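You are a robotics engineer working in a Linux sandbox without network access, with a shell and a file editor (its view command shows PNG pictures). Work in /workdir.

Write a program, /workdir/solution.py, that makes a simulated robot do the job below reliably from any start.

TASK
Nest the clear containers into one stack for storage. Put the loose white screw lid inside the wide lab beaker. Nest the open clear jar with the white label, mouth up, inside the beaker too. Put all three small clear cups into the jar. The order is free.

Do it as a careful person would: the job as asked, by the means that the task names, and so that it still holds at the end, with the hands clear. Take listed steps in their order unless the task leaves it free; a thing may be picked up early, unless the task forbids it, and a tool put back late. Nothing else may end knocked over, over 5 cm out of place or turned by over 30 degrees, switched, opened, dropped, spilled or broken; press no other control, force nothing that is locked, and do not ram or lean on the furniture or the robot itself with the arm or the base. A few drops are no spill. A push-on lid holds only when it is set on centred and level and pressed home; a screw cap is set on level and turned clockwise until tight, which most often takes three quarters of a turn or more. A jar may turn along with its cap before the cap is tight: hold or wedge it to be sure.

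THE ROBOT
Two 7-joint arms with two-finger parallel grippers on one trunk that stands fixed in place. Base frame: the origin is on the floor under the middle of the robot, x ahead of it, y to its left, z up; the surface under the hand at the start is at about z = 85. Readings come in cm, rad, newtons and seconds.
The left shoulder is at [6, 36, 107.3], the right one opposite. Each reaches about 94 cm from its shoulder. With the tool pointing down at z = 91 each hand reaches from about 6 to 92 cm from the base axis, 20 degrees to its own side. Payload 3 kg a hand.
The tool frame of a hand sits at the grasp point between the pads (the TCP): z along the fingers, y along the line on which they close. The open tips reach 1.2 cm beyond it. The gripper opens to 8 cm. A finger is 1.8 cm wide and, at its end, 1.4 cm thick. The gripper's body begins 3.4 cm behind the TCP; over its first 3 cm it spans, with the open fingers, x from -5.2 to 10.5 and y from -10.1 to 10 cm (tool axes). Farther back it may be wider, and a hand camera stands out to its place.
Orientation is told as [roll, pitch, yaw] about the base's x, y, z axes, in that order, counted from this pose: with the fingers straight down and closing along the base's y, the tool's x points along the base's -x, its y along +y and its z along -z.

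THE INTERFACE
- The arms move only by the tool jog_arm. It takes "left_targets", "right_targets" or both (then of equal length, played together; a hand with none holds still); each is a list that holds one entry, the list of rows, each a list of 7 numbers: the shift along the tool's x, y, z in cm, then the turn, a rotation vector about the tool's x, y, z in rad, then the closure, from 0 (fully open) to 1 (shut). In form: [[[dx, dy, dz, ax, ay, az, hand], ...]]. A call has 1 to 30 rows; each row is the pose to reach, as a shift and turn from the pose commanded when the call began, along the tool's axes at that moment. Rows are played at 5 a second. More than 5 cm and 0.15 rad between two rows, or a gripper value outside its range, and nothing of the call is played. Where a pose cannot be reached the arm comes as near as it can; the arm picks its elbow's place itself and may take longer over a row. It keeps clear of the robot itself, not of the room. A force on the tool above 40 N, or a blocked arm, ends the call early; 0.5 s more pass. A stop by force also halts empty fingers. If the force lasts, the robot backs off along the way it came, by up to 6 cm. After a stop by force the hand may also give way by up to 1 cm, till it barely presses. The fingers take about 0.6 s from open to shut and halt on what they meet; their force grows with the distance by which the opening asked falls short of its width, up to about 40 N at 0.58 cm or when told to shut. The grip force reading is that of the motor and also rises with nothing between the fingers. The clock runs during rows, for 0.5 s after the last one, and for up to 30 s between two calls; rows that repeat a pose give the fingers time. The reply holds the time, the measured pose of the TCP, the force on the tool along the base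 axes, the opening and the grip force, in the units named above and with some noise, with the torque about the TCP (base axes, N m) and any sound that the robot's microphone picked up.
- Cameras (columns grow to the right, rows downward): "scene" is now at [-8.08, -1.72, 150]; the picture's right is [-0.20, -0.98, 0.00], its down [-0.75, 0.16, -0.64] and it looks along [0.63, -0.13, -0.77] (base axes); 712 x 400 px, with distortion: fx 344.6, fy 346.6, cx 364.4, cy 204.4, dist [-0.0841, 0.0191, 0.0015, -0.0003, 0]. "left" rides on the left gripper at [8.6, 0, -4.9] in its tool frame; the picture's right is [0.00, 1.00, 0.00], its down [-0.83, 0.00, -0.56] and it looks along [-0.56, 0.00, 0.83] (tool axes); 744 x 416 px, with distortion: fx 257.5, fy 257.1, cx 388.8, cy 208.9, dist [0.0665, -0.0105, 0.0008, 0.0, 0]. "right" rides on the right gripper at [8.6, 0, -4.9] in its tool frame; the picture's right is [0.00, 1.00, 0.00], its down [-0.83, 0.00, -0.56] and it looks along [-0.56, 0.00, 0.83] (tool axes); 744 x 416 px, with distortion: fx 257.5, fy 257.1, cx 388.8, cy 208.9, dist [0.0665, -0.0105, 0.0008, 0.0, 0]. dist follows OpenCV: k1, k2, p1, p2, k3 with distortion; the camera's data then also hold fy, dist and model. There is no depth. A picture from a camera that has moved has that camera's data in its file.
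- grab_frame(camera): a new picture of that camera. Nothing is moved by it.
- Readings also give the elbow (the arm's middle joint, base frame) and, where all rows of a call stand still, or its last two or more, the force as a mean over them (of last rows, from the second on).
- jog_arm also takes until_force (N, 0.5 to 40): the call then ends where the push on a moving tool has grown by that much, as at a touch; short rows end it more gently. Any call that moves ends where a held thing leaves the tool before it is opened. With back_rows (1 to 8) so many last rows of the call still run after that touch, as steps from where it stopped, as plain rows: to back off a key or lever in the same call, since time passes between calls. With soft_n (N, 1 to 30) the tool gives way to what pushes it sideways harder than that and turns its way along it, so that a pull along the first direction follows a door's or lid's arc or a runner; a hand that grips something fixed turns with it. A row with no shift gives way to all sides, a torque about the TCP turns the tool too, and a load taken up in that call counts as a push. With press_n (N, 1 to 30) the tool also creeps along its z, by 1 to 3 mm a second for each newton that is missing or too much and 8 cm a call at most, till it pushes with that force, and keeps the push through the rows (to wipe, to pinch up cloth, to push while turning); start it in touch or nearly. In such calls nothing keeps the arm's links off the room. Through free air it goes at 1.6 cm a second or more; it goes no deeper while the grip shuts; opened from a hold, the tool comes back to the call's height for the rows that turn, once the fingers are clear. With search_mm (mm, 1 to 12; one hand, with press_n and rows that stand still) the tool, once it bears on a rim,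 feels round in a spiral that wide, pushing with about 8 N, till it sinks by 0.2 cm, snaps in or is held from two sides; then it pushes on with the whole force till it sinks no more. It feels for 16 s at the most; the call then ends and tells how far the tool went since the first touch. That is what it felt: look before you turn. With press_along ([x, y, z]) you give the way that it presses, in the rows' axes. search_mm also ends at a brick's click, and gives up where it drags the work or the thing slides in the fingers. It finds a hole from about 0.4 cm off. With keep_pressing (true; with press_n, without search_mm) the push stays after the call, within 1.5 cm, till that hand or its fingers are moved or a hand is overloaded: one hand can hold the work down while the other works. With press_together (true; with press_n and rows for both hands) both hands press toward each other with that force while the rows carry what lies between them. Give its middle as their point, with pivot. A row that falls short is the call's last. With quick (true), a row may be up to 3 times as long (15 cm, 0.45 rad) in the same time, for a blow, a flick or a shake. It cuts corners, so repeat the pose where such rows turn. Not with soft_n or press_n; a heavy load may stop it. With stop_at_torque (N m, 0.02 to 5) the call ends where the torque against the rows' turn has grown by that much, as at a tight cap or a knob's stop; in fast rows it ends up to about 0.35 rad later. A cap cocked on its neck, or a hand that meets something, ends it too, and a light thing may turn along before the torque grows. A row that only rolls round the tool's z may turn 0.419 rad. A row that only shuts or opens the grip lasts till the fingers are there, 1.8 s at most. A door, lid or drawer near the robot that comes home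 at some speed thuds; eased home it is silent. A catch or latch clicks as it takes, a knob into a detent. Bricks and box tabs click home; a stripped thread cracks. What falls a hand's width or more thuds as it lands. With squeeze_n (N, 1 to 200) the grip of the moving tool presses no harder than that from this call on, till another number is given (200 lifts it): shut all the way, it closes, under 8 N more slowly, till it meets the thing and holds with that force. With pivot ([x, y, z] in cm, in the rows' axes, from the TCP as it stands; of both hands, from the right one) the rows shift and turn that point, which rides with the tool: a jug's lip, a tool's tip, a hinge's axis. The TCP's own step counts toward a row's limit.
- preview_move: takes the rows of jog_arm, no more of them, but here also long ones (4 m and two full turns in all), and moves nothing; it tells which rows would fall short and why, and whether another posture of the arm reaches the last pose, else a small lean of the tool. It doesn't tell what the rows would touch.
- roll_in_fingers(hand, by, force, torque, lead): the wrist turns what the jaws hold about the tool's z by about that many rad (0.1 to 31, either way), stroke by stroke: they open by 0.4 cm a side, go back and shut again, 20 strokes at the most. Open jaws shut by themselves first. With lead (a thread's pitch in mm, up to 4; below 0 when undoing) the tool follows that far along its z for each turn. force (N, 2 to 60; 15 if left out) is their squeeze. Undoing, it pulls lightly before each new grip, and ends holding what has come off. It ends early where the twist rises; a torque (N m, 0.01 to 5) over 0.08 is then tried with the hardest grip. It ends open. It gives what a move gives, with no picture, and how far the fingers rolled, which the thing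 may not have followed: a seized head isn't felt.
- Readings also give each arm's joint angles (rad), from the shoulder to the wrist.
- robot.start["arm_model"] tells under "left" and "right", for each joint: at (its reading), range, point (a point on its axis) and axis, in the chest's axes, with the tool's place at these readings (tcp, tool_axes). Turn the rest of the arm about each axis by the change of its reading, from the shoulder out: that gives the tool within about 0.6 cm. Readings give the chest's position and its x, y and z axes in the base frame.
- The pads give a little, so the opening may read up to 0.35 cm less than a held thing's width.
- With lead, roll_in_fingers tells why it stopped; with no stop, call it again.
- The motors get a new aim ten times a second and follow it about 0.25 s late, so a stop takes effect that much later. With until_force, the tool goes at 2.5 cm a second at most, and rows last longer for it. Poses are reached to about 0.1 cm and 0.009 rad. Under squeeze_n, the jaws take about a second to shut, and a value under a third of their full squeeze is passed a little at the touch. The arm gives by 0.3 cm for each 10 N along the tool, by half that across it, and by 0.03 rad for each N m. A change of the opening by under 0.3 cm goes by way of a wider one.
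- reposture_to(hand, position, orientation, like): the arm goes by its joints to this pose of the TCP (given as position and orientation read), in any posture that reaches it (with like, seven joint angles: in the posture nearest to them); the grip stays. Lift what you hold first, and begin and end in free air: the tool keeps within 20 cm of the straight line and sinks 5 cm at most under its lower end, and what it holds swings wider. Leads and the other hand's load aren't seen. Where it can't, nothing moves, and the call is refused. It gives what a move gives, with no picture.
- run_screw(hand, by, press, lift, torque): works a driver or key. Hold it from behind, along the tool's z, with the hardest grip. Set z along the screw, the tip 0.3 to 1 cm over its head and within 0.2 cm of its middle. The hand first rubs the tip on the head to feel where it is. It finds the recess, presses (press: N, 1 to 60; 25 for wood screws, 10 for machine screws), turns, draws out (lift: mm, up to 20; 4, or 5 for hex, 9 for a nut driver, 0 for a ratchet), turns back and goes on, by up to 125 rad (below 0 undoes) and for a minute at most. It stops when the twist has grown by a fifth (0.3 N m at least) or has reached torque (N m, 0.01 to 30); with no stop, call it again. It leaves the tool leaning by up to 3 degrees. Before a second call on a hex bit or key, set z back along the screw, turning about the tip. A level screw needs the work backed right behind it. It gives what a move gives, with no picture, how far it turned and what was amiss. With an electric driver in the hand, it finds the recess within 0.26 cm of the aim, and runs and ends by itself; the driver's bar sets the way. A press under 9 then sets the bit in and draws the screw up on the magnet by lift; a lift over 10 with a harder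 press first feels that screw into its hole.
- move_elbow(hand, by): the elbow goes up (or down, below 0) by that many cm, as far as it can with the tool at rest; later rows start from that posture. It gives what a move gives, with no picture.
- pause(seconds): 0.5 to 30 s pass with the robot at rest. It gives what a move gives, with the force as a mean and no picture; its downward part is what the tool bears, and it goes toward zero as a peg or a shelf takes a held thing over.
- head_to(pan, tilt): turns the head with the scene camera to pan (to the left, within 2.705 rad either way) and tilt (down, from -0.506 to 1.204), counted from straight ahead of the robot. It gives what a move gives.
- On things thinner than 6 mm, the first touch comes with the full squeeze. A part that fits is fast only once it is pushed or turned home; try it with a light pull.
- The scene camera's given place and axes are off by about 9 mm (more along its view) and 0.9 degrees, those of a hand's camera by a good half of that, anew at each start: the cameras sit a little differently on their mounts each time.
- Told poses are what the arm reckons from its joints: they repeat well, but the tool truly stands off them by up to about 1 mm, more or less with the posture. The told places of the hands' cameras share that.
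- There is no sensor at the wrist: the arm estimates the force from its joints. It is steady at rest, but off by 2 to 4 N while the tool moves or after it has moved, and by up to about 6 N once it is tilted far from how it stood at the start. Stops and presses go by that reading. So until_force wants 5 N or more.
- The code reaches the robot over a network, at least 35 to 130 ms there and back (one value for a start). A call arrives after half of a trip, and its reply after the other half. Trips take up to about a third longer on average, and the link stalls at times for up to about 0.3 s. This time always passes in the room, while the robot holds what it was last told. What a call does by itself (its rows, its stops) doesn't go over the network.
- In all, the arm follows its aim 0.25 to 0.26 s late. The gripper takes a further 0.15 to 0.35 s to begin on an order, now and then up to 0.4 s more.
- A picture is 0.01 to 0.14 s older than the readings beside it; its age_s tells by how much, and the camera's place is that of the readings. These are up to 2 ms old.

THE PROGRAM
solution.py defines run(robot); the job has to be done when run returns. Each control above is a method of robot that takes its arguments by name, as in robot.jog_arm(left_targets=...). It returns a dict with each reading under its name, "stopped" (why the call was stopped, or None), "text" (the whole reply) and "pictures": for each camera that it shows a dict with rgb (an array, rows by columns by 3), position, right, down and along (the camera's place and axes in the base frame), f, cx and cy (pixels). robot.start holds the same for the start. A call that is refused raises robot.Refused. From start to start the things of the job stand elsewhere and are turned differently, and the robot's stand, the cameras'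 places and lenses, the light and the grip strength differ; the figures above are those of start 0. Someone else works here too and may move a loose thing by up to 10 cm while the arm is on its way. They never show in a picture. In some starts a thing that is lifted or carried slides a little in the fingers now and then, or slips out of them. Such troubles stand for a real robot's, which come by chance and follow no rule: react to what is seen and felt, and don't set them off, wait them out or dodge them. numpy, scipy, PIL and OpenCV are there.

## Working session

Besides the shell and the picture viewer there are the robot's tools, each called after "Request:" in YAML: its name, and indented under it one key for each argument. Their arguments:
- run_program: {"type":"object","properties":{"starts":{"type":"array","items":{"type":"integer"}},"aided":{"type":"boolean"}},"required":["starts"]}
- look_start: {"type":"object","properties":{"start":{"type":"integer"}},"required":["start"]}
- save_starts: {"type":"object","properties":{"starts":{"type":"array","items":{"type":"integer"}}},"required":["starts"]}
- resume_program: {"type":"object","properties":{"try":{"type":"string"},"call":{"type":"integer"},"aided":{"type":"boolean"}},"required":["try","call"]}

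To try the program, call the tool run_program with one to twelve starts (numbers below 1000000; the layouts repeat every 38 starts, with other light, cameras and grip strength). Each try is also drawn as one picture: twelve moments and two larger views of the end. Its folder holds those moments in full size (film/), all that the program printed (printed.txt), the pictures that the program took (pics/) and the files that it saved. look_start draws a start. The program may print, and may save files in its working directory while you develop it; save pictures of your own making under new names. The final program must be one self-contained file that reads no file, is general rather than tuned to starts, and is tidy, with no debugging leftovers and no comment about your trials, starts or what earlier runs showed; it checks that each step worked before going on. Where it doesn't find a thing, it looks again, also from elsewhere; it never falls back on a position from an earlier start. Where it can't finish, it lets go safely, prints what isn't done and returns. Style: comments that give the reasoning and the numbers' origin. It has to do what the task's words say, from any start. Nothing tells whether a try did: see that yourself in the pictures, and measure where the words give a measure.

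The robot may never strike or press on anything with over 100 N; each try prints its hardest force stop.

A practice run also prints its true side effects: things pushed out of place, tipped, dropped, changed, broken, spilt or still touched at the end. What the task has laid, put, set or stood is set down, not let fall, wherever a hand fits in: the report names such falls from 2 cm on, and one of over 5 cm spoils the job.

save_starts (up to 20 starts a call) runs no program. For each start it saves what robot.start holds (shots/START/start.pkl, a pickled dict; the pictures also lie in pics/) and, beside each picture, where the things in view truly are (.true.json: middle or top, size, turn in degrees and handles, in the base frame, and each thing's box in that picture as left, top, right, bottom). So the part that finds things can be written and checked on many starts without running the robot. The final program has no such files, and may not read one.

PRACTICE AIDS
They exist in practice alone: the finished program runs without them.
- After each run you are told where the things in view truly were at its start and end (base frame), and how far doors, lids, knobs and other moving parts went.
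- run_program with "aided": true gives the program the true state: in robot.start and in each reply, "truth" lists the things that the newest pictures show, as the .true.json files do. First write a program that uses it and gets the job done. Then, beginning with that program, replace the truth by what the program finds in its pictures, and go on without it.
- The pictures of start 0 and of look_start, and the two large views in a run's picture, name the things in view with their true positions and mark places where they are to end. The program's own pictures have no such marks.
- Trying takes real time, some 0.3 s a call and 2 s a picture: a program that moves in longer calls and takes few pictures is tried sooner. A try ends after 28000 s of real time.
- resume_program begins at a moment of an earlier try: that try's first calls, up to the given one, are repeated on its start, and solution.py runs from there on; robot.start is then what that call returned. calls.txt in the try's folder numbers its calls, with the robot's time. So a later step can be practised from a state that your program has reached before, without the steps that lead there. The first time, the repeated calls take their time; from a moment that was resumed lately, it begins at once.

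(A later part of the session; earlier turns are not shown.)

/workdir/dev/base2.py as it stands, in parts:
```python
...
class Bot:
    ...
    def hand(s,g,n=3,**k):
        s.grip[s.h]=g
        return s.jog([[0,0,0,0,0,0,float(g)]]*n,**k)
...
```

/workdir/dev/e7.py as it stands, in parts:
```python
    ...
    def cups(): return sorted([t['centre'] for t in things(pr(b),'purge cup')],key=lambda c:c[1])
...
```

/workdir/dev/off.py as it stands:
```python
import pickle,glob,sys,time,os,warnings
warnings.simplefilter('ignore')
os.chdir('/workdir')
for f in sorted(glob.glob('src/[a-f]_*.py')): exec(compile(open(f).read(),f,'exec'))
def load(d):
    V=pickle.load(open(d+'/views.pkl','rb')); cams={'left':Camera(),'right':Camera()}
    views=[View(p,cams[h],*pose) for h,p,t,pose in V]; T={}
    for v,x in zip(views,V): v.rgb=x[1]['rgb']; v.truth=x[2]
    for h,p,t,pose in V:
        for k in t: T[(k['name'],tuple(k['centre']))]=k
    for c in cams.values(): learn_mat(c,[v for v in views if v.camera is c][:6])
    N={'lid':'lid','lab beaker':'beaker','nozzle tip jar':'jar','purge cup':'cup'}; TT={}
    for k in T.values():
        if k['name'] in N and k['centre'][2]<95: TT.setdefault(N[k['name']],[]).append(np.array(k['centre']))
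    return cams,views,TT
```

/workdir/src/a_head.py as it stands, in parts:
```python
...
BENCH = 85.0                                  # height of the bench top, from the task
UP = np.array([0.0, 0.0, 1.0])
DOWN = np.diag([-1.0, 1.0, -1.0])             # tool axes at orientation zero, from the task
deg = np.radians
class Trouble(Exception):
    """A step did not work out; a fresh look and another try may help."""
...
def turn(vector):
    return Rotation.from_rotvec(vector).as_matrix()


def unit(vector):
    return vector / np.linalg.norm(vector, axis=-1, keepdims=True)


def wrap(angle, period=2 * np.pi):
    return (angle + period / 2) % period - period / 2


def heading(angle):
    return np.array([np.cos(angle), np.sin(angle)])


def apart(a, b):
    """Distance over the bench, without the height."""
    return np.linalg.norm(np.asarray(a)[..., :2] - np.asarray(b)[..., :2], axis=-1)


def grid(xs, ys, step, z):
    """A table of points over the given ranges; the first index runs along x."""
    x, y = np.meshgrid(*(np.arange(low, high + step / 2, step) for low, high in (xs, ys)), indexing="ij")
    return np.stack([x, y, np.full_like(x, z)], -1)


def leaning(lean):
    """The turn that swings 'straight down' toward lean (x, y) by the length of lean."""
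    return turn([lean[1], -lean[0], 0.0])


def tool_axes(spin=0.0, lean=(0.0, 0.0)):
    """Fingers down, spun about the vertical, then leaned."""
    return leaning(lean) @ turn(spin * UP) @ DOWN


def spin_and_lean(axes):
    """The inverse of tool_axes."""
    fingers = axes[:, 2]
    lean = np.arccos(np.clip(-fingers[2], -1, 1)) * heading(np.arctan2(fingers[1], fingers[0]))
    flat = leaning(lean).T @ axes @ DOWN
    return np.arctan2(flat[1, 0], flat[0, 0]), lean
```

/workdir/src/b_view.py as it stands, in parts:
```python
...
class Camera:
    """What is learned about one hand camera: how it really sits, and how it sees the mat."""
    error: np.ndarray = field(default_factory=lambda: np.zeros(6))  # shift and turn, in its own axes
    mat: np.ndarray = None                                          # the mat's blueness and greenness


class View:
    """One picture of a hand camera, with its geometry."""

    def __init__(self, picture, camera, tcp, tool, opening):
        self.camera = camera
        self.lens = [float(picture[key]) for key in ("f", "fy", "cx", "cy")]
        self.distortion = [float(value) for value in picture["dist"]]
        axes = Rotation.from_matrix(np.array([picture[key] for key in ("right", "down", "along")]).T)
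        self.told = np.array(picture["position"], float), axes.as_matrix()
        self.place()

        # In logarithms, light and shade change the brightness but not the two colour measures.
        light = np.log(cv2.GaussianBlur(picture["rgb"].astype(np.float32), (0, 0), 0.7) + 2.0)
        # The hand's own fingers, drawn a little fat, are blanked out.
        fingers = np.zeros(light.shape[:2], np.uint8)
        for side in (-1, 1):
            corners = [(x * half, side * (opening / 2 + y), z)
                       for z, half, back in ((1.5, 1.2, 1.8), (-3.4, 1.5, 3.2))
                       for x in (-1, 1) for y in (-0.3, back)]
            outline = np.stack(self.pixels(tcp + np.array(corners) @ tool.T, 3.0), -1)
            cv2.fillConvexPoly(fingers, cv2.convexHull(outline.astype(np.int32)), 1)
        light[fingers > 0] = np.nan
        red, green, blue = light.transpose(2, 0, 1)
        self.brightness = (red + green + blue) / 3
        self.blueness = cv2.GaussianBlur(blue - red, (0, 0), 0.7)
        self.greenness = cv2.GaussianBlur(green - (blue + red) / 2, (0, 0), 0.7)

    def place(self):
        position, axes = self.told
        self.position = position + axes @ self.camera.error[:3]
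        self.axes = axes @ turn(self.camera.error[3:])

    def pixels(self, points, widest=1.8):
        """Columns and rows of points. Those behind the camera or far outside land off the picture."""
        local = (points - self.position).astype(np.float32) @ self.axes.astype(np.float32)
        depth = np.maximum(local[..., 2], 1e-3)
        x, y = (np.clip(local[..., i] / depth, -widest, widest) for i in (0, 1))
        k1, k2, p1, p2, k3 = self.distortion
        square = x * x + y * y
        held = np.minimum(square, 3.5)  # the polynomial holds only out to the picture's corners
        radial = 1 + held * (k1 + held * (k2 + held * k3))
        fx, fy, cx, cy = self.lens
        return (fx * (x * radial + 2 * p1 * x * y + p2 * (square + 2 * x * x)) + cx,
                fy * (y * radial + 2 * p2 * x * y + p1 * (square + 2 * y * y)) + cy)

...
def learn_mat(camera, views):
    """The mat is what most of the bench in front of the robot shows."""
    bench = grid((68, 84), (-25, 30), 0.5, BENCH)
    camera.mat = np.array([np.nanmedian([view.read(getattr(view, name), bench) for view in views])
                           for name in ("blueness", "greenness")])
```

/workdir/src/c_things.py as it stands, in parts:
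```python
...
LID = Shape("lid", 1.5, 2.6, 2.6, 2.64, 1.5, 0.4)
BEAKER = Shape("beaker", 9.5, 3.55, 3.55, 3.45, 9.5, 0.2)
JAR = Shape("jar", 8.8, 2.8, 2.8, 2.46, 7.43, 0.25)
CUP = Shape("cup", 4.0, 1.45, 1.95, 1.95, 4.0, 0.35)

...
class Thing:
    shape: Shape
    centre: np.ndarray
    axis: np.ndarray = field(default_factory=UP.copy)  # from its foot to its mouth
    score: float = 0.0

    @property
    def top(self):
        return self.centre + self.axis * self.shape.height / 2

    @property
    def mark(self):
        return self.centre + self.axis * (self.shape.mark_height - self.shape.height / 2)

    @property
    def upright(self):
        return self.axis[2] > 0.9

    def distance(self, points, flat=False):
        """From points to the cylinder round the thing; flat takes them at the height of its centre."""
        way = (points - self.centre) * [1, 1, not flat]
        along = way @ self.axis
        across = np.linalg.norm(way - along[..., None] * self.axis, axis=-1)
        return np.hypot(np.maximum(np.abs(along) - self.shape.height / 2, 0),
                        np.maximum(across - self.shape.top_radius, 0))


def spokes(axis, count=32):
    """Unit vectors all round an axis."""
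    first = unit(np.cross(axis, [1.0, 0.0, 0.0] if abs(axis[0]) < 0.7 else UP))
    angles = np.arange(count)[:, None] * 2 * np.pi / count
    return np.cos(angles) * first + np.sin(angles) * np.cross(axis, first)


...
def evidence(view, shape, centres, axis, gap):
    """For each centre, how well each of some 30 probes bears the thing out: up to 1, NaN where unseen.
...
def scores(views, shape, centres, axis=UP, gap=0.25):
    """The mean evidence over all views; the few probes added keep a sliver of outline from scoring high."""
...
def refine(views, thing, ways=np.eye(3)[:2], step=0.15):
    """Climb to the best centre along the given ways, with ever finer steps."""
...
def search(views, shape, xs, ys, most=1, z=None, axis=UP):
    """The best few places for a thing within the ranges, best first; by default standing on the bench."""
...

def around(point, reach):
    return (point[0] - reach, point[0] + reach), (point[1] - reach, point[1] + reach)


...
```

View /workdir/v/m.png

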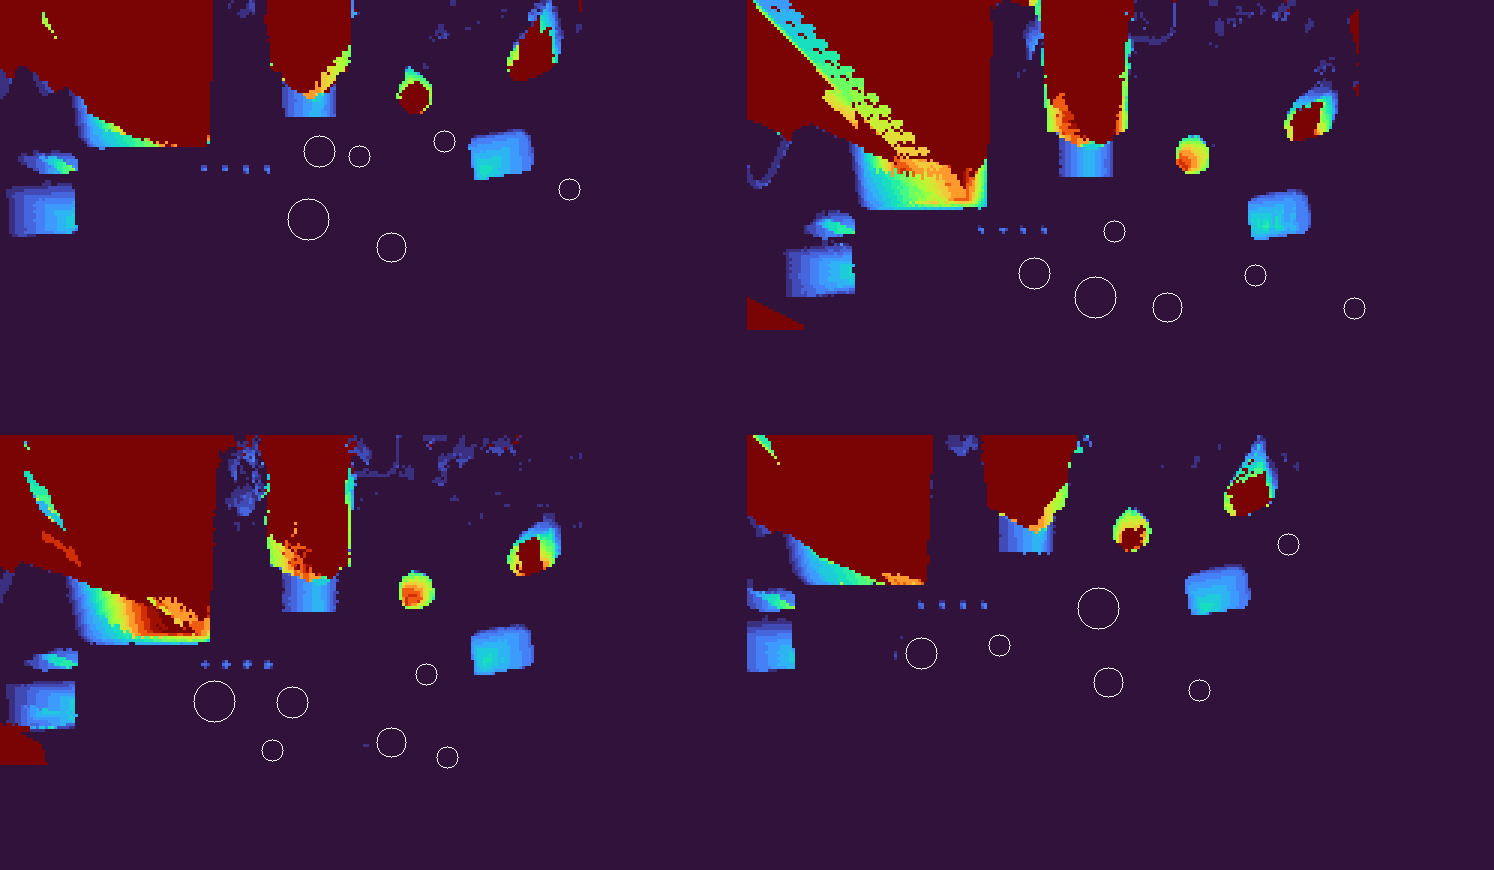

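```bash
cd /workdir; python3 - <<'E'
s=open('src/b_view.py').read()
s=s.replace('''    mat: np.ndarray = None                                          # the mat's blueness and greenness
''','''    mat: np.ndarray = None                                          # the mat's blueness and greenness
    sightings: list = field(default_factory=list)                   # what the error is worked out from

    def place(self, told):
        position, axes = told
        return position + axes @ self.error[:3], axes @ turn(self.error[3:])
''')
s=s.replace('''axes.as_matrix()
        self.place()
''','''axes.as_matrix()
''')
s=s.replace('''    def place(self):
        position, axes = self.told
        self.position = position + axes @ self.camera.error[:3]
        self.axes = axes @ turn(self.camera.error[3:])
''','''    @property
    def position(self):
        return self.camera.place(self.told)[0]
''')
s=s.replace('''        local = (points - self.position).astype(np.float32) @ self.axes.astype(np.float32)
''','''        position, axes = self.camera.place(self.told)
        local = (points - position).astype(np.float32) @ axes.astype(np.float32)
''')
open('src/b_view.py','w').write(s)
s=open('src/c_things.py').read()
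a=s.index('def around(')
s=s[:a]+'''def search_roughly(views, shape, xs, ys):
    """Where a thing stands, to 2 cm: before calibration the views disagree by that much."""
    places = grid(xs, ys, 0.3, BENCH + shape.height / 2)
    table = sum(ndimage.maximum_filter(scores([view], shape, places), 13) for view in views)
    return Thing(shape, places[np.unravel_index(ndimage.gaussian_filter(table, 3).argmax(), table.shape)])


def around(point, reach):
    return (point[0] - reach, point[0] + reach), (point[1] - reach, point[1] + reach)


def calibrate(camera, views, things):
    """Find how the camera sits on its mount: every view has to put each thing in the same place.

    Its told place is off by up to 1.5 cm, while a cup has to be set over the jar's neck to 0.1 cm.
    """
    for thing in things:
        rays = []
        for view in views:
            seen = search([view], thing.shape, *around(thing.centre, 3.0))[0]
            whole = np.isfinite(evidence(view, seen.shape, seen.centre[None], UP, 0.25)).mean() > 0.8
            if whole and seen.score > 1.2 * thing.shape.convincing:
                position, axes = camera.place(view.told)
                rays.append((view.told, axes.T @ unit(seen.mark - position)))
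        if len(rays) > 1:
            camera.sightings.append((thing.mark, rays))

    def misses(unknowns):
        camera.error = unknowns[:6]
        # The first terms lean weakly toward the told mount, in case the views leave something open.
        parts = [unknowns[:3] * 0.02, unknowns[3:6]]
        for (mark, rays), xy in zip(camera.sightings, unknowns[6:].reshape(-1, 2)):
            for told, ray in rays:
                position, axes = camera.place(told)
                parts.append(np.cross(np.append(xy, mark[2]) - position, axes @ ray))
        return np.concatenate(parts)

    unknowns = np.concatenate([camera.error] + [mark[:2] for mark, _ in camera.sightings])
    for scale in (1.0, 0.2, 0.05):  # a false sighting loses its say as the scale shrinks
        unknowns = optimize.least_squares(misses, unknowns, loss="cauchy", f_scale=scale, x_scale="jac").x
    camera.error = unknowns[:6]


'''
s=s.replace('''1.95, 4.0, 0.35)''','''1.95, 4.0, 0.42)''')
open('src/c_things.py','w').write(s)
E
cat > src/d_bench.py <<'E'
# ---------------------------------------------------------------- what is in the way

class Bench:
    """How high things stand on the bench, apart from the things of the job.

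    Wherever a camera sees the mat, all along that ray is air. What no ray has passed counts as solid.
    """
    XS, YS, STEP, CEILING = (30, 112), (-62, 62), 0.5, 122.0
    BORDER = 0.8  # the white strip between the mat and the bench's edge

    def __init__(self, views, things):
        self.cells = grid(self.XS, self.YS, self.STEP, BENCH)
        levels = BENCH + np.concatenate([np.arange(0, 16), np.arange(16, 36, 2)])
        lowest = []
        for view in views:
            air = np.array([view.read(view.bare, self.cells + (z - BENCH) * UP) > 0.99 for z in levels])
            lowest.append(np.where(air.any(axis=0), levels[air.argmax(axis=0)], self.CEILING))
        self.heights = np.sort(lowest, axis=0)[1]  # two views have to agree: glass can mirror the mat
        self.front = self.edge(views, 0, grid((45, 75), (-25, 30), 0.1, BENCH)[:, ::10])
        self.right = self.edge(views, 1, grid((self.front + 2, self.front + 25), (-55, -15), 0.1, BENCH)[::10])
        self.heights[(self.cells[..., 0] < self.front + 2) | (self.cells[..., 1] < self.right + 2)] = BENCH
        for thing in things:
            self.heights[thing.distance(self.cells, flat=True) < 1.2] = BENCH
        # Rays slip past the top of thin things such as the nozzle tips, which stand 3 cm high.
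        self.heights[self.heights > BENCH] = np.maximum(self.heights[self.heights > BENCH], BENCH + 3.0)

    def edge(self, views, way, points):
        """Where the bench begins along x (way 0) or y (way 1)."""
        mat = np.nansum([view.read(view.bare, points) for view in views], axis=0) > 1.5
        first = np.take_along_axis(points[..., way], np.expand_dims(mat.argmax(axis=way), way), way).ravel()
        return float(np.median(first[mat.any(axis=way)])) - self.BORDER

    def index(self, points):
        """Indices along x, y and z of the cells that hold points."""
        cell = np.rint((points - [self.XS[0], self.YS[0], BENCH]) / self.STEP).astype(np.int32)
        tops = *self.heights.shape, int((self.CEILING + 6 - BENCH) / self.STEP)
        return tuple(np.clip(cell[..., i], 0, tops[i] - 1) for i in range(3))


class Room:
    """Distances to all that a hand must not touch: the bench, what stands on it, and the other hand."""

    def __init__(self, bench, things, other_hand):
        self.bench = bench
        heights = bench.heights.copy()
        for thing in things:
            top = max(thing.top[2], thing.centre[2] + thing.shape.top_radius * (not thing.upright))
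            under = thing.distance(bench.cells, flat=True) < 0.25
            heights[under] = np.maximum(heights[under], top)
        levels = np.arange(BENCH, bench.CEILING + 6, bench.STEP)
        solid = levels < np.where(heights > BENCH, heights + 0.25, 0)[..., None]
        solid[bench.index(other_hand[other_hand[:, 2] < bench.CEILING - 8])] = True
        self.field = ndimage.distance_transform_edt(~solid, sampling=bench.STEP).astype(np.float32)

    def distance(self, points):
        return self.field[self.bench.index(points)]

    def clearance(self, positions, axes, body):
        """For each pose, the least distance of a body's points. The flat bench may come 0.6 cm nearer."""
        points = np.asarray(positions)[..., None, :] + body @ np.swapaxes(axes, -1, -2)
        off_bench = np.maximum(points[..., 2] - BENCH + 0.6,
                               np.maximum(self.bench.front - points[..., 0], self.bench.right - points[..., 1]))
        return np.minimum(self.distance(points), off_bench).min(axis=-1)


def box(xs, ys, zs):
    """Points over the faces of a box, 1 cm apart at most."""
    lines = [np.linspace(low, high, int(np.ceil(abs(high - low))) + 1) for low, high in (xs, ys, zs)]
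    points = np.stack(np.meshgrid(*lines, indexing="ij"), -1)
    face = np.ones(points.shape[:3], bool)
    face[1:-1, 1:-1, 1:-1] = False
    return points[face]


def hand_points(opening):
    """The hand in its tool frame: sizes from the task, and from the other hand's pictures of it."""
    finger = np.vstack([box((-0.9, 0.9), (0, 1.4), (-1.2, 1.2)), box((-1.2, 1.2), (0, 2.8), (-3.4, -1.2))])
    finger = finger + [0, opening / 2, 0]
    wrist = np.vstack([spokes(UP, 24) * 5.5 - z * UP for z in np.arange(10, 26, 1.5)])
    return np.vstack([finger, finger * [1, -1, 1], wrist,
                      box((-2.6, 2.6), (-10.1, 10.1), (-10, -3.4)),   # the gripper's body
                      box((-5.2, -2.6), (-2.2, 2.2), (-10, -4.7)),    # a box on its back
                      box((2.6, 10.5), (-1.6, 1.6), (-9, -4.5))])     # the camera on its stalk


E
cat > src/e_arm.py <<'E'
# ---------------------------------------------------------------- one arm

class Arm:
    """Absolute moves, grips and pictures for one arm, on top of the relative rows of jog_arm."""

    def __init__(self, robot, side):
        self.robot, self.side = robot, side
        self.sign = 1 if side == "left" else -1
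        self.shoulder = np.array([6.0, 36.0 * self.sign, 107.3])
        self.camera = Camera()
        self.closure = 0.0
        self.grip = None  # the Grip by which it holds something
        self.read(robot.start)
        self.aim = self.position, self.axes

    def read(self, reply):
        self.position = np.array(reply[self.side + "_position"])
        self.axes = Rotation.from_euler("xyz", reply[self.side + "_orientation"]).as_matrix() @ DOWN
        self.width = reply[self.side + "_grip_width"]
        self.force = np.array(reply[self.side + "_wrist_force"])

    def body(self):
        """Points of the hand and of what it holds, in the tool frame."""
        return np.vstack([hand_points(self.width)] + ([self.grip.load()] if self.grip else []))

    def wrist_turn(self, spin, position):
        """How far the last joint is from the middle of its range, which lies 45 degrees off the arm's line."""
        way = position - self.shoulder
        return wrap(spin - np.arctan2(way[..., 1], way[..., 0]) + self.sign * deg(45))

    def reaches(self, position, axes):
        """From the arm's model: the wrist sits 20.7 cm behind the TCP and 8.8 cm toward the shoulder,
        and gets 71.9 cm from it; the last joint turns 164 degrees each way. Both with a margin."""
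        fingers = axes[..., 2]
        way = position - 20.7 * fingers - self.shoulder
        along = (way * fingers).sum(axis=-1)
        across = np.linalg.norm(way - along[..., None] * fingers, axis=-1)
        turned = np.abs(self.wrist_turn(spin_and_lean(axes)[0], position))
        return (np.hypot(along, across - 8.8) < 71.2) & (turned < deg(152))

    def rows(self, poses):
        origin, base = self.aim
        return {self.side + "_targets": [[[*(base.T @ (position - origin)).tolist(),
                                           *Rotation.from_matrix(base.T @ axes).as_rotvec().tolist(), self.closure]
                                          for position, axes in poses]]}

    def could_move(self, position, axes):
        """Whether the robot's own preview gets there from where the arm is, by way of 10 cm above."""
        poses = self.line(self.aim, (position + 10 * UP, axes), coarse=4.0) + [(position, axes)]
        return self.side + " hand would fall short" not in self.robot.preview_move(**self.rows(poses))["text"]

    def play(self, poses, **options):
        """Run through (position, axes) poses. Returns why it ended early, or None."""
        for first in range(0, len(poses), 30):
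            batch = poses[first:first + 30]
            reply = self.robot.jog_arm(**self.rows(batch), **options)
            self.read(reply)
            self.aim = batch[-1]
            # Rows count from the commanded pose, which falls back to the measured one at any stop.
            why = reply["stopped"]
            if not why and self.side + " hand out of reach" in reply["text"]:
                why = "out of reach"
            if why or "press_n" in options:
                self.aim = self.position, self.axes
                return why
        return None

    def line(self, start, end, step=4.0, coarse=1.0):
        """Poses along a straight line; spin and lean change evenly, so the wrist never winds the wrong way."""
        (spin, lean), (end_spin, end_lean) = spin_and_lean(start[1]), spin_and_lean(end[1])
        wound = self.wrist_turn(end_spin, end[0]) - self.wrist_turn(spin, start[0])
        swing = wound + wrap(end_spin - spin - wound)
        angle = abs(swing) + np.linalg.norm(end_lean - lean)
        count = int(np.ceil(max(np.linalg.norm(end[0] - start[0]) / step, angle / 0.14, 1) / coarse))
        return [(start[0] + part * (end[0] - start[0]), tool_axes(spin + part * swing, lean + part * (end_lean - lean)))
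                for part in np.arange(1, count + 1) / count]

    def try_move(self, position, axes=None, step=4.0, **options):
        goal = np.array(position, float), self.aim[1] if axes is None else axes
        return self.play(self.line(self.aim, goal, step), **options)

    def move(self, position, axes=None, step=4.0, **options):
        why = self.try_move(position, axes, step, **options)
        if why:
            raise Trouble(f"the {self.side} hand stopped: {why}")

    def move_exactly(self, position, axes=None, step=4.0):
        """Move, then take out the tenth of a cm or so by which the joints fall short."""
        self.move(position, axes, step)
        for _ in range(3):
            miss = position - self.position
            if np.abs(miss).max() < 0.04:
                break
            self.move(self.aim[0] + 0.8 * miss)

    def shift(self, by, step=4.0):
        self.move(self.aim[0] + by, step=step)

    def feel(self, by, axes=None, force=6.0, step=0.3):
        """Shift slowly till something is touched; the force reading wanders by 4 N. True at a touch."""
        why = self.try_move(self.aim[0] + by, axes, step, until_force=force)
        if why and ("reach" in why or "left the tool" in why):
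            raise Trouble(f"the {self.side} hand stopped: {why}")
        return bool(why)

    def open(self, width):
        self.closure, self.grip = 1.0 - width / 8.0, None
        for _ in range(3):  # a call may end early when the fingers part from what they held
            if not self.play([self.aim] * 3) and abs(self.width - width) < 0.4:
                return

    def shut(self, squeeze):
        self.closure = 1.0
        for _ in range(3):
            if not self.play([self.aim] * 3, squeeze_n=squeeze):
                break
        return self.width

    def look(self):
        self.play([self.aim])  # the arm follows 0.25 s late and the picture is up to 0.14 s old
        picture = self.robot.grab_frame(camera=self.side)["pictures"][self.side]
        return View(picture, self.camera, self.position, self.axes, self.width)


E
python3 - <<'E'
s=open('/workdir/src/a_head.py').read()
a=s.index('def spin_and_lean')
s=s[:a]+'''def spin_and_lean(axes):
    """The inverse of tool_axes; also for a stack of axes."""
    fingers = axes[..., 2]
    toward = np.arctan2(fingers[..., 1], fingers[..., 0])
    lean = np.arccos(np.clip(-fingers[..., 2], -1, 1))[..., None] * heading(toward)
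    closing = (np.swapaxes(leaning(lean), -1, -2) @ axes)[..., 1]
    return np.arctan2(-closing[..., 0], closing[..., 1]), lean


'''
s=s.replace("    return np.array([np.cos(angle), np.sin(angle)])","    return np.stack([np.cos(angle), np.sin(angle)], -1)")
s=s.replace("    return turn([lean[1], -lean[0], 0.0])","    return turn(np.asarray(lean) @ [[0.0, -1.0, 0.0], [1.0, 0.0, 0.0]])")
open('/workdir/src/a_head.py','w').write(s)
E
cat > src/f_plan.py <<'E'
# ---------------------------------------------------------------- choosing grips

@dataclass(frozen=True)
class Hold:
    """One way to hold a thing."""
    bite: float          # how far the finger tips reach below its top
    width: float         # what the gripper reads there, within 0.35 cm
    squeeze: float       # N
    flats: int = 0       # the wall is a polygon with so many flats


LID_HOLD = Hold(1.15, 5.12, 15)
CUP_HOLD = Hold(1.5, 3.75, 15, 10)
JAR_BODY = Hold(3.6, 5.55, 20, 12)   # the surest hold, as deep as the gripper's body allows
JAR_NECK = Hold(1.0, 4.55, 25, 12)   # in the beaker the jar's mouth ends only 1.2 cm above the rim

SPIN_STEP = deg(6)  # divides the 36 degrees between a cup's flats and the 30 between the jar's
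SPINS = turn(np.arange(60)[:, None] * SPIN_STEP * UP)
TILTS = deg([0, 12, -12, 22, -22, 32, -32, 42, -42])
ENOUGH, PLENTY = 0.8, 2.2  # clearance of the hand: the least to go by, and where more is no better


@dataclass
class Grip:
    """A pose of a hand on a thing. tilt is the angle between the fingers and the thing's axis."""
    arm: Arm
    thing: Thing
    hold: Hold
    tilt: float
    axes: np.ndarray = None
    merit: float = -np.inf

    @property
    def opening(self):
        return self.hold.width + 1.8

    @property
    def level(self):
        """Of the TCP above the thing's centre. The tips are 1.2 cm beyond it and 0.9 cm to each side."""
        return self.thing.shape.height / 2 - self.hold.bite + 1.2 * np.cos(self.tilt) + 0.9 * abs(np.sin(self.tilt))

    @property
    def position(self):
        return self.thing.centre + self.level * self.thing.axis

    def load(self):
        """Points of the thing in the tool frame."""
        shape, axis = self.thing.shape, tool_axes(0, (self.tilt, 0)).T @ UP
        return np.vstack([spokes(axis, 16) * shape.top_radius + (z - self.level) * axis
                          for z in np.linspace(-shape.height / 2, shape.height / 2, 6)])

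    def best_spin(self, room, swing=0, every=1):
        """This grip at its best spin about the thing's axis, taking every so many steps,
        and with room to swing by so many steps each way."""
        axis = self.thing.axis
        frame = leaning(-np.arccos(np.clip(axis[2], -1, 1)) * heading(np.arctan2(axis[1], axis[0])))
        axes = frame @ SPINS @ tool_axes(0, (self.tilt, 0))
        # The fingers point downward and close level; the hand also has to come from and leave upward.
        fit = ((axes[:, 2, 2] < -0.5) & (np.abs(axes[:, 2, 1]) < 0.07)
               & self.arm.reaches(self.position, axes) & self.arm.reaches(self.position + 12 * UP, axes))
        merit = np.full(len(axes), -np.inf)
        if fit.any():
            merit[fit] = np.minimum(room.clearance(self.position, axes[fit], hand_points(self.opening + 0.4)), PLENTY)
        merit = ndimage.minimum_filter1d(merit, 2 * swing + 1, mode="wrap")
        merit[(merit < ENOUGH) | (np.arange(len(axes)) % every > 0)] = -np.inf
        # Other things being equal: the camera toward the robot, and the hand upright.
        merit -= 0.1 * np.abs(spin_and_lean(axes)[0]) + 1.5 * np.arccos(np.clip(-axes[:, 2, 2], -1, 1))
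        return replace(self, axes=axes[merit.argmax()], merit=merit.max())


def plan_carry(thing, goals, arms, holds, room, room_at_goal=None, tilts=TILTS):
    """The best grip that can both take a thing and set it down as one of the goals, and that goal."""
    options = []
    for arm, (rank, hold), tilt in itertools.product(arms, enumerate(holds), tilts):
        pick = Grip(arm, thing, hold, tilt).best_spin(room)
        if pick.merit > -np.inf:
            for goal in goals:
                put = replace(pick, thing=goal).best_spin(room_at_goal or room)
                options.append((pick.merit + put.merit - rank, pick, put))
    for merit, pick, put in sorted(options, key=lambda option: -option[0])[:12]:
        if merit > -np.inf and all(grip.arm.could_move(grip.position, grip.axes) for grip in (pick, put)):
            return pick, put.thing
    return None, None


E
cat > src/g_job.py <<'E'
# ---------------------------------------------------------------- the job

SEARCHED = (52, 100), (-45, 42)  # the part of the bench that the hands can reach
# Places of the left TCP to look from (x, y, z, spin, lean toward x and y), mirrored for the right one.
# They are 25 cm over the bench and short of its back half, where the tall things stand.
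LOOKOUTS = [(64, 32, 112, -20, 0, 0), (66, 14, 110, 25, 8, 0), (64, -4, 112, -10, 15, -10),
            (74, 22, 113, -90, 15, 8), (76, 27, 114, -165, 30, 0), (76, 4, 114, -195, 30, -12)]

# A cup's rim is as wide over its corners (4.0) as the jar's neck inside (3.98), so a cup let go upright
# jams there. It slips through when the jar leans toward one of its flats, the cup leans half as far,
# and one of the cup's corners points down the slope.
JAR_LEAN, CUP_LEAN = deg(13), deg(6.7)
SIDE_GRIP = tool_axes(0, (deg(80), 0))  # the left hand holds the jar from the front, its camera below the edge
SIDE_GRIP_HEIGHT, WORK_DEPTH = 5.5, 4.3  # up the jar, and from the edge so that the camera's stalk clears it


class Job:
    def __init__(self, robot):
        self.left, self.right = self.arms = Arm(robot, "left"), Arm(robot, "right")
        self.bench = self.lid = self.beaker = self.jar = None
        self.cups = []          # those that are not yet in the jar
        self.nested = 0         # how many are
        self.squared = None     # where the jar was stood with two flats facing left and right
        self.side_grip = None   # the left TCP's place while it holds the upright jar
        self.jar_lean = 0.0
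        self.surveys = 0

    # ---- looking

    def things(self, *but):
        return [thing for thing in (self.lid, self.beaker, self.jar, *self.cups) if thing and thing not in but]

    def room(self, arm, *but):
        other = self.left if arm is self.right else self.right
        return Room(self.bench, self.things(*but), other.position + other.body() @ other.axes.T)

    def park(self, arm):
        """Up, and back to the arm's own side, off the bench."""
        place = np.array([45.0, 38.0 * arm.sign, 120.0])
        if apart(arm.position, place) > 1:
            if arm.position[2] < 108:
                self.travel(arm, place, DOWN)
            arm.move(place, DOWN)

    def take_stock(self):
        """Look over the whole bench with both hands and work out how things stand."""
        nudge = np.append(2.5 * heading(2.4 * self.surveys), 0) * (self.surveys > 0)  # each time from elsewhere
        self.surveys += 1
        views = {arm: [] for arm in self.arms}
        for arm in self.arms:
            self.park(arm)
        for arm in self.arms:
            arm.open(8.0)
            for x, y, z, spin, lean_x, lean_y in LOOKOUTS:
                arm.move(nudge + [x, arm.sign * y, z], tool_axes(arm.sign * deg(spin), deg([lean_x, arm.sign * lean_y])))
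                views[arm].append(arm.look())
            self.park(arm)
            learn_mat(arm.camera, views[arm])
        every = views[self.left] + views[self.right]
        if self.bench is None:
            landmarks = [search_roughly(every, shape, *SEARCHED) for shape in (LID, BEAKER, JAR)]
            for arm in self.arms:
                calibrate(arm.camera, views[arm], landmarks)
        self.find_things(every)
        self.bench = Bench(every, self.things())

    def find_things(self, views):
        self.lid = self.beaker = self.jar = None
        self.cups = []
        self.beaker = self.convinced(search(views, BEAKER, *SEARCHED)[0])
        self.jar = self.convinced(*search(views, JAR, *SEARCHED),
                                  *search(views, JAR, *around(self.beaker.centre, 1), z=self.jar_in_beaker.centre[2]))
        if not self.jar_is_in:
            self.lid = self.convinced(*search(views, LID, *SEARCHED),
                                      *search(views, LID, *around(self.beaker.centre, 1), z=BENCH + 1.15))
        self.cups = [cup for cup in search(views, CUP, *SEARCHED, most=6)
                     if cup.score > CUP.convincing and self.stands_alone(cup)][:3]
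        self.nested = min(self.nested, 3 - len(self.cups))

    @staticmethod
    def convinced(*candidates):
        best = max(candidates, key=lambda thing: thing.score)
        if best.score < best.shape.convincing:
            raise Trouble(f"the {best.shape.name} is not to be seen")
        return best

    def stands_alone(self, thing, *but):
        return all(apart(thing.centre, other.centre) > other.shape.top_radius + 1 for other in self.things(*but))

    def find_again(self, arm, thing):
        """Bring a thing's place up to date from close by: someone may have moved it by 10 cm.

        Returns by how far it was off.
        """
        views = []
        for reach in (1.5, 11.0, 11.0):
            if len(views) < 2 and reach > 2 and views:
                arm.shift(8 * UP)
                views = []
            views = views or [arm.look()]
            for seen in search(views, thing.shape, *around(thing.centre, reach), 1 + 3 * (reach > 2),
                               thing.centre[2], thing.axis):
                if seen.score > thing.shape.convincing and self.stands_alone(seen, thing, self.lid):
                    off, thing.centre = apart(seen.centre, thing.centre), seen.centre
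                    return off
        raise Trouble(f"the {thing.shape.name} is no longer where it was")

    @property
    def jar_in_beaker(self):
        """The jar as it is to end: on the lid, which lies on the beaker's 0.4 cm floor."""
        return Thing(JAR, np.append(self.beaker.centre[:2], BENCH + 0.4 + LID.height + JAR.height / 2))

    @property
    def jar_is_in(self):
        return self.jar is not None and apart(self.jar.centre, self.beaker.centre) < 1.2

    @property
    def lid_is_in(self):
        """Under the jar the lid is hidden, but the jar was then found at the height that the lid gives it."""
        return self.jar_is_in or (self.lid is not None and apart(self.lid.centre, self.beaker.centre) < 1.5)

    # ---- moving things

    def travel(self, arm, position, axes, room=None):
        """Up, across and down, as low as is clear: what slips out of the fingers should not fall far."""
        room, body = room or self.room(arm), arm.body()
        start, goal = arm.aim, (np.array(position, float), axes)
        detour = [(np.array([self.bench.front - 8, pose[0][1], 0]), pose[1]) for pose in (start, goal)]
        lowest = max(start[0][2], goal[0][2])
        for margin, via, z in itertools.product((1.6, 0.9, 0.3), ([], detour), np.arange(lowest, 125.1, 1.5)):
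            stops = [(np.append(place[:2], z), turned) for place, turned in (start, *via, goal)]
            poses = [pose for a, b in zip(stops, stops[1:]) for pose in [a] + arm.line(a, b, coarse=0.4)]
            places, turns = (np.array(part) for part in zip(*poses))
            if arm.reaches(places[1:], turns[1:]).all() and room.clearance(places, turns, body).min() > margin:
                for place, turned in stops + [goal]:
                    if np.linalg.norm(place - arm.aim[0]) + np.abs(turned - arm.aim[1]).max() > 0.01:
                        arm.move(place, turned, step=3.0 if arm.grip else 4.5)
                        self.check_load(arm)
                return
        raise Trouble(f"no clear way for the {arm.side} hand")

    @staticmethod
    def check_load(arm):
        if arm.grip and abs(arm.width - arm.grip.hold.width) > 0.6:
            name, arm.grip = arm.grip.thing.shape.name, None
            raise Trouble(f"the {name} slipped out of the fingers")

    def take(self, thing, plan, on_flats=False):
        """Pick a thing up by the grip that plan() gives for where it then is. Returns the grip, or None."""
        for _ in range(4):
            grip = plan()
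            if grip is None:
                return None
            arm = grip.arm
            if not (arm is self.right and self.side_grip is not None):
                self.park(self.left if arm is self.right else self.right)
            arm.open(8.0)
            self.travel(arm, grip.position + (grip.hold.bite + 4.0) * UP, grip.axes)
            if self.find_again(arm, thing) < 0.6:
                break
        else:
            raise Trouble(f"the {thing.shape.name} does not stay put")
        arm.open(grip.opening)
        above = grip.hold.bite + 0.7
        arm.move_exactly(grip.position + above * UP)
        if arm.feel(-above * UP, force=8.0, step=0.5):
            arm.shift(3 * UP)
            raise Trouble(f"the fingers met something on their way down to the {thing.shape.name}")
        arm.move_exactly(grip.position)
        if on_flats:
            self.turn_to_flats(grip)
        if abs(arm.shut(grip.hold.squeeze) - grip.hold.width) > 0.35:
            arm.open(grip.opening)
            arm.shift(above * UP)
            raise Trouble(f"the fingers missed the {thing.shape.name}")
        arm.grip = grip
        arm.shift(0.8 * UP, step=0.5)
        self.check_load(arm)
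        return grip

    def turn_to_flats(self, grip):
        """Spin the hand till its pads face two flats. These don't show in pictures, but the width
        that a light grip reads is least there, and 4 % more over the corners."""
        arm, period = grip.arm, 2 * np.pi / grip.hold.flats
        spins, widths = np.array([-1, 0, 1]) * period / 3, []
        for spin in spins:
            arm.move(arm.aim[0], turn(spin * UP) @ grip.axes)
            widths.append(arm.shut(5.0))
            arm.open(grip.hold.width + 0.8)
        tries = np.linspace(-period / 2, period / 2, 73)
        expected = grip.hold.width * np.cos(period / 2 - np.abs(wrap(spins - tries[:, None], period)))
        grip.axes = turn(tries[np.var(expected - widths, axis=1).argmin()] * UP) @ grip.axes
        arm.move_exactly(grip.position, grip.axes)

    def set_down(self, put):
        """Lower what the hand holds till it stands, let go and draw back."""
        arm, thing = put.arm, put.arm.grip.thing
        height = arm.position[2] - put.position[2]
        arm.move_exactly(put.position + height * UP)
        arm.feel(-(height + 0.3) * UP)
        if arm.position[2] - put.position[2] > 1.5:
            arm.shift(1.5 * UP)
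            raise Trouble(f"the {thing.shape.name} met something before it stood")
        arm.open(put.opening)
        thing.centre, thing.axis = put.thing.centre.copy(), put.thing.axis.copy()
        arm.shift((put.hold.bite + 3.0) * UP, step=2.0)

    def bring(self, grip, goal, every=1):
        """Carry what the hand holds to a free place on the bench."""
        room = self.room(grip.arm, grip.thing)
        put = replace(grip, thing=goal).best_spin(room, every=every)
        if put.merit == -np.inf:
            raise Trouble(f"no room to set the {goal.shape.name} down")
        self.travel(grip.arm, put.position + 1.2 * UP, put.axes, room)
        self.set_down(put)

    def relocate(self, thing, goals, holds):
        """Move a thing, with either hand, to one of some free places."""
        self.let_go_of_jar()
        chosen = []

        def plan():
            for arm in self.arms:
                self.park(arm) if arm.position[2] < 108 and apart(arm.position, thing.centre) > 12 else None
            pick, goal = plan_carry(thing, goals(), self.arms, holds, Room(self.bench, self.things(thing), np.empty((0, 3))))
            chosen.append(goal)
            return pick

        grip = self.take(thing, plan)
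        if grip:
            self.bring(grip, chosen[-1])
        return grip is not None

    def take_to_beaker(self, thing, hold, end_height):
        """Pick a thing up and hold it over the beaker. Returns the grip where it is to be let go."""
        def goal():
            return Thing(thing.shape, np.append(self.beaker.centre[:2], end_height))

        def rooms():
            return (Room(self.bench, self.things(*but), np.empty((0, 3))) for but in ([thing], [thing, self.beaker]))

        grip = self.take(thing, lambda: plan_carry(thing, [goal()], self.arms, [hold], *rooms())[0])
        if grip is None:
            raise Trouble(f"no hand can bring the {thing.shape.name} to the beaker")
        for _ in range(3):
            room, room_at_goal = rooms()
            put = replace(grip, thing=goal()).best_spin(room_at_goal)
            if put.merit == -np.inf:
                break
            rise = BENCH + BEAKER.height + 2.0 + thing.shape.height / 2 - end_height
            self.travel(grip.arm, put.position + rise * UP, put.axes, room)
            if self.find_again(grip.arm, self.beaker) < 0.6:
                return replace(put, thing=goal())
        raise Trouble(f"the {thing.shape.name} can't be brought over the beaker")

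    # ---- the three parts of the job

    def lid_into_beaker(self):
        # Lid and fingers together are 8 cm wide and the beaker is 6.7 inside, so the lid goes only as deep
        # as the finger tips allow, 0.25 cm short of the rim, and sinks the rest flat like a piston.
        put = self.take_to_beaker(self.lid, LID_HOLD, BENCH + BEAKER.height + 0.25 + LID_HOLD.bite - LID.height / 2)
        arm = put.arm
        arm.move_exactly(put.position + 1.5 * UP)
        arm.feel(-1.5 * UP)
        arm.open(8.0)
        arm.shift(5 * UP)
        self.lid = self.convinced(*search([arm.look()], LID, *around(self.beaker.centre, 1), z=BENCH + 1.15))

    def jar_into_beaker(self):
        self.let_go_of_jar()
        self.set_down(self.take_to_beaker(self.jar, JAR_NECK, self.jar_in_beaker.centre[2]))

    def cups_into_jar(self):
        for _ in range(12):
            if not self.cups:
                break
            self.square_jar()
            room = self.room(self.right, *self.cups)
            cup = max(self.cups, key=lambda cup: self.grip_on_flats(cup, CUP_HOLD).merit)
            if self.side_grip is None:
                # While both hands are free, bring over the cups that the right one could not take.
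                awkward = [cup for cup in self.cups if self.grip_on_flats(cup, CUP_HOLD).merit == -np.inf]
                if any(self.relocate(cup, lambda: self.cup_places(cup), [CUP_HOLD]) for cup in awkward):
                    continue
            self.hold_jar(JAR_LEAN if self.nested < 2 else 0.0)
            mouth = self.measure_mouth()

            def plan():
                grip = self.grip_on_flats(cup, CUP_HOLD)
                return grip if grip.merit > -np.inf else None

            grip = self.take(cup, plan, on_flats=True)
            if grip is None:
                self.let_go_of_jar()
                continue
            self.drop_in(grip, mouth)
        if self.nested < 3:
            raise Trouble("not all cups have been found and put into the jar")

    def grip_on_flats(self, thing, hold):
        """The right hand straight down, with room to feel round for the flats; also beside the left hand."""
        left_hand = self.left_hand_at(self.squared) if thing.shape is CUP else np.empty((0, 3))
        swing = int(np.ceil(np.pi / hold.flats / SPIN_STEP - 0.01))
        return Grip(self.right, thing, hold, 0.0).best_spin(Room(self.bench, self.things(thing), left_hand), swing)

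    @staticmethod
    def left_hand_at(spot):
        """Points of the left hand as it comes to hold and to lean the jar there."""
        points = np.append(spot[:2], BENCH + SIDE_GRIP_HEIGHT) + hand_points(8.0) @ SIDE_GRIP.T
        foot = np.append(spot[:2], BENCH)
        return np.vstack([points, foot + (points - foot) @ leaning((0, JAR_LEAN)).T])

    def work_places(self):
        """Places along the front edge where the left hand can hold the jar and the right one get above it."""
        room = Room(self.bench, self.things(self.jar), np.empty((0, 3)))
        rated = []
        for y in np.arange(-16.0, 18.0):
            place = np.array([self.bench.front + WORK_DEPTH, y, BENCH + JAR.height / 2])
            clear = min(room.distance(self.left_hand_at(place)).min(), room.distance(place - 3 * UP) - JAR.top_radius - 1)
            if clear > ENOUGH and self.right.reaches(np.append(place[:2], 104.0), DOWN):
                rated.append((min(clear, 5.0) - 0.04 * abs(y), Thing(JAR, place)))
        return [place for _, place in sorted(rated, key=lambda entry: -entry[0])[:3]]

    def cup_places(self, cup):
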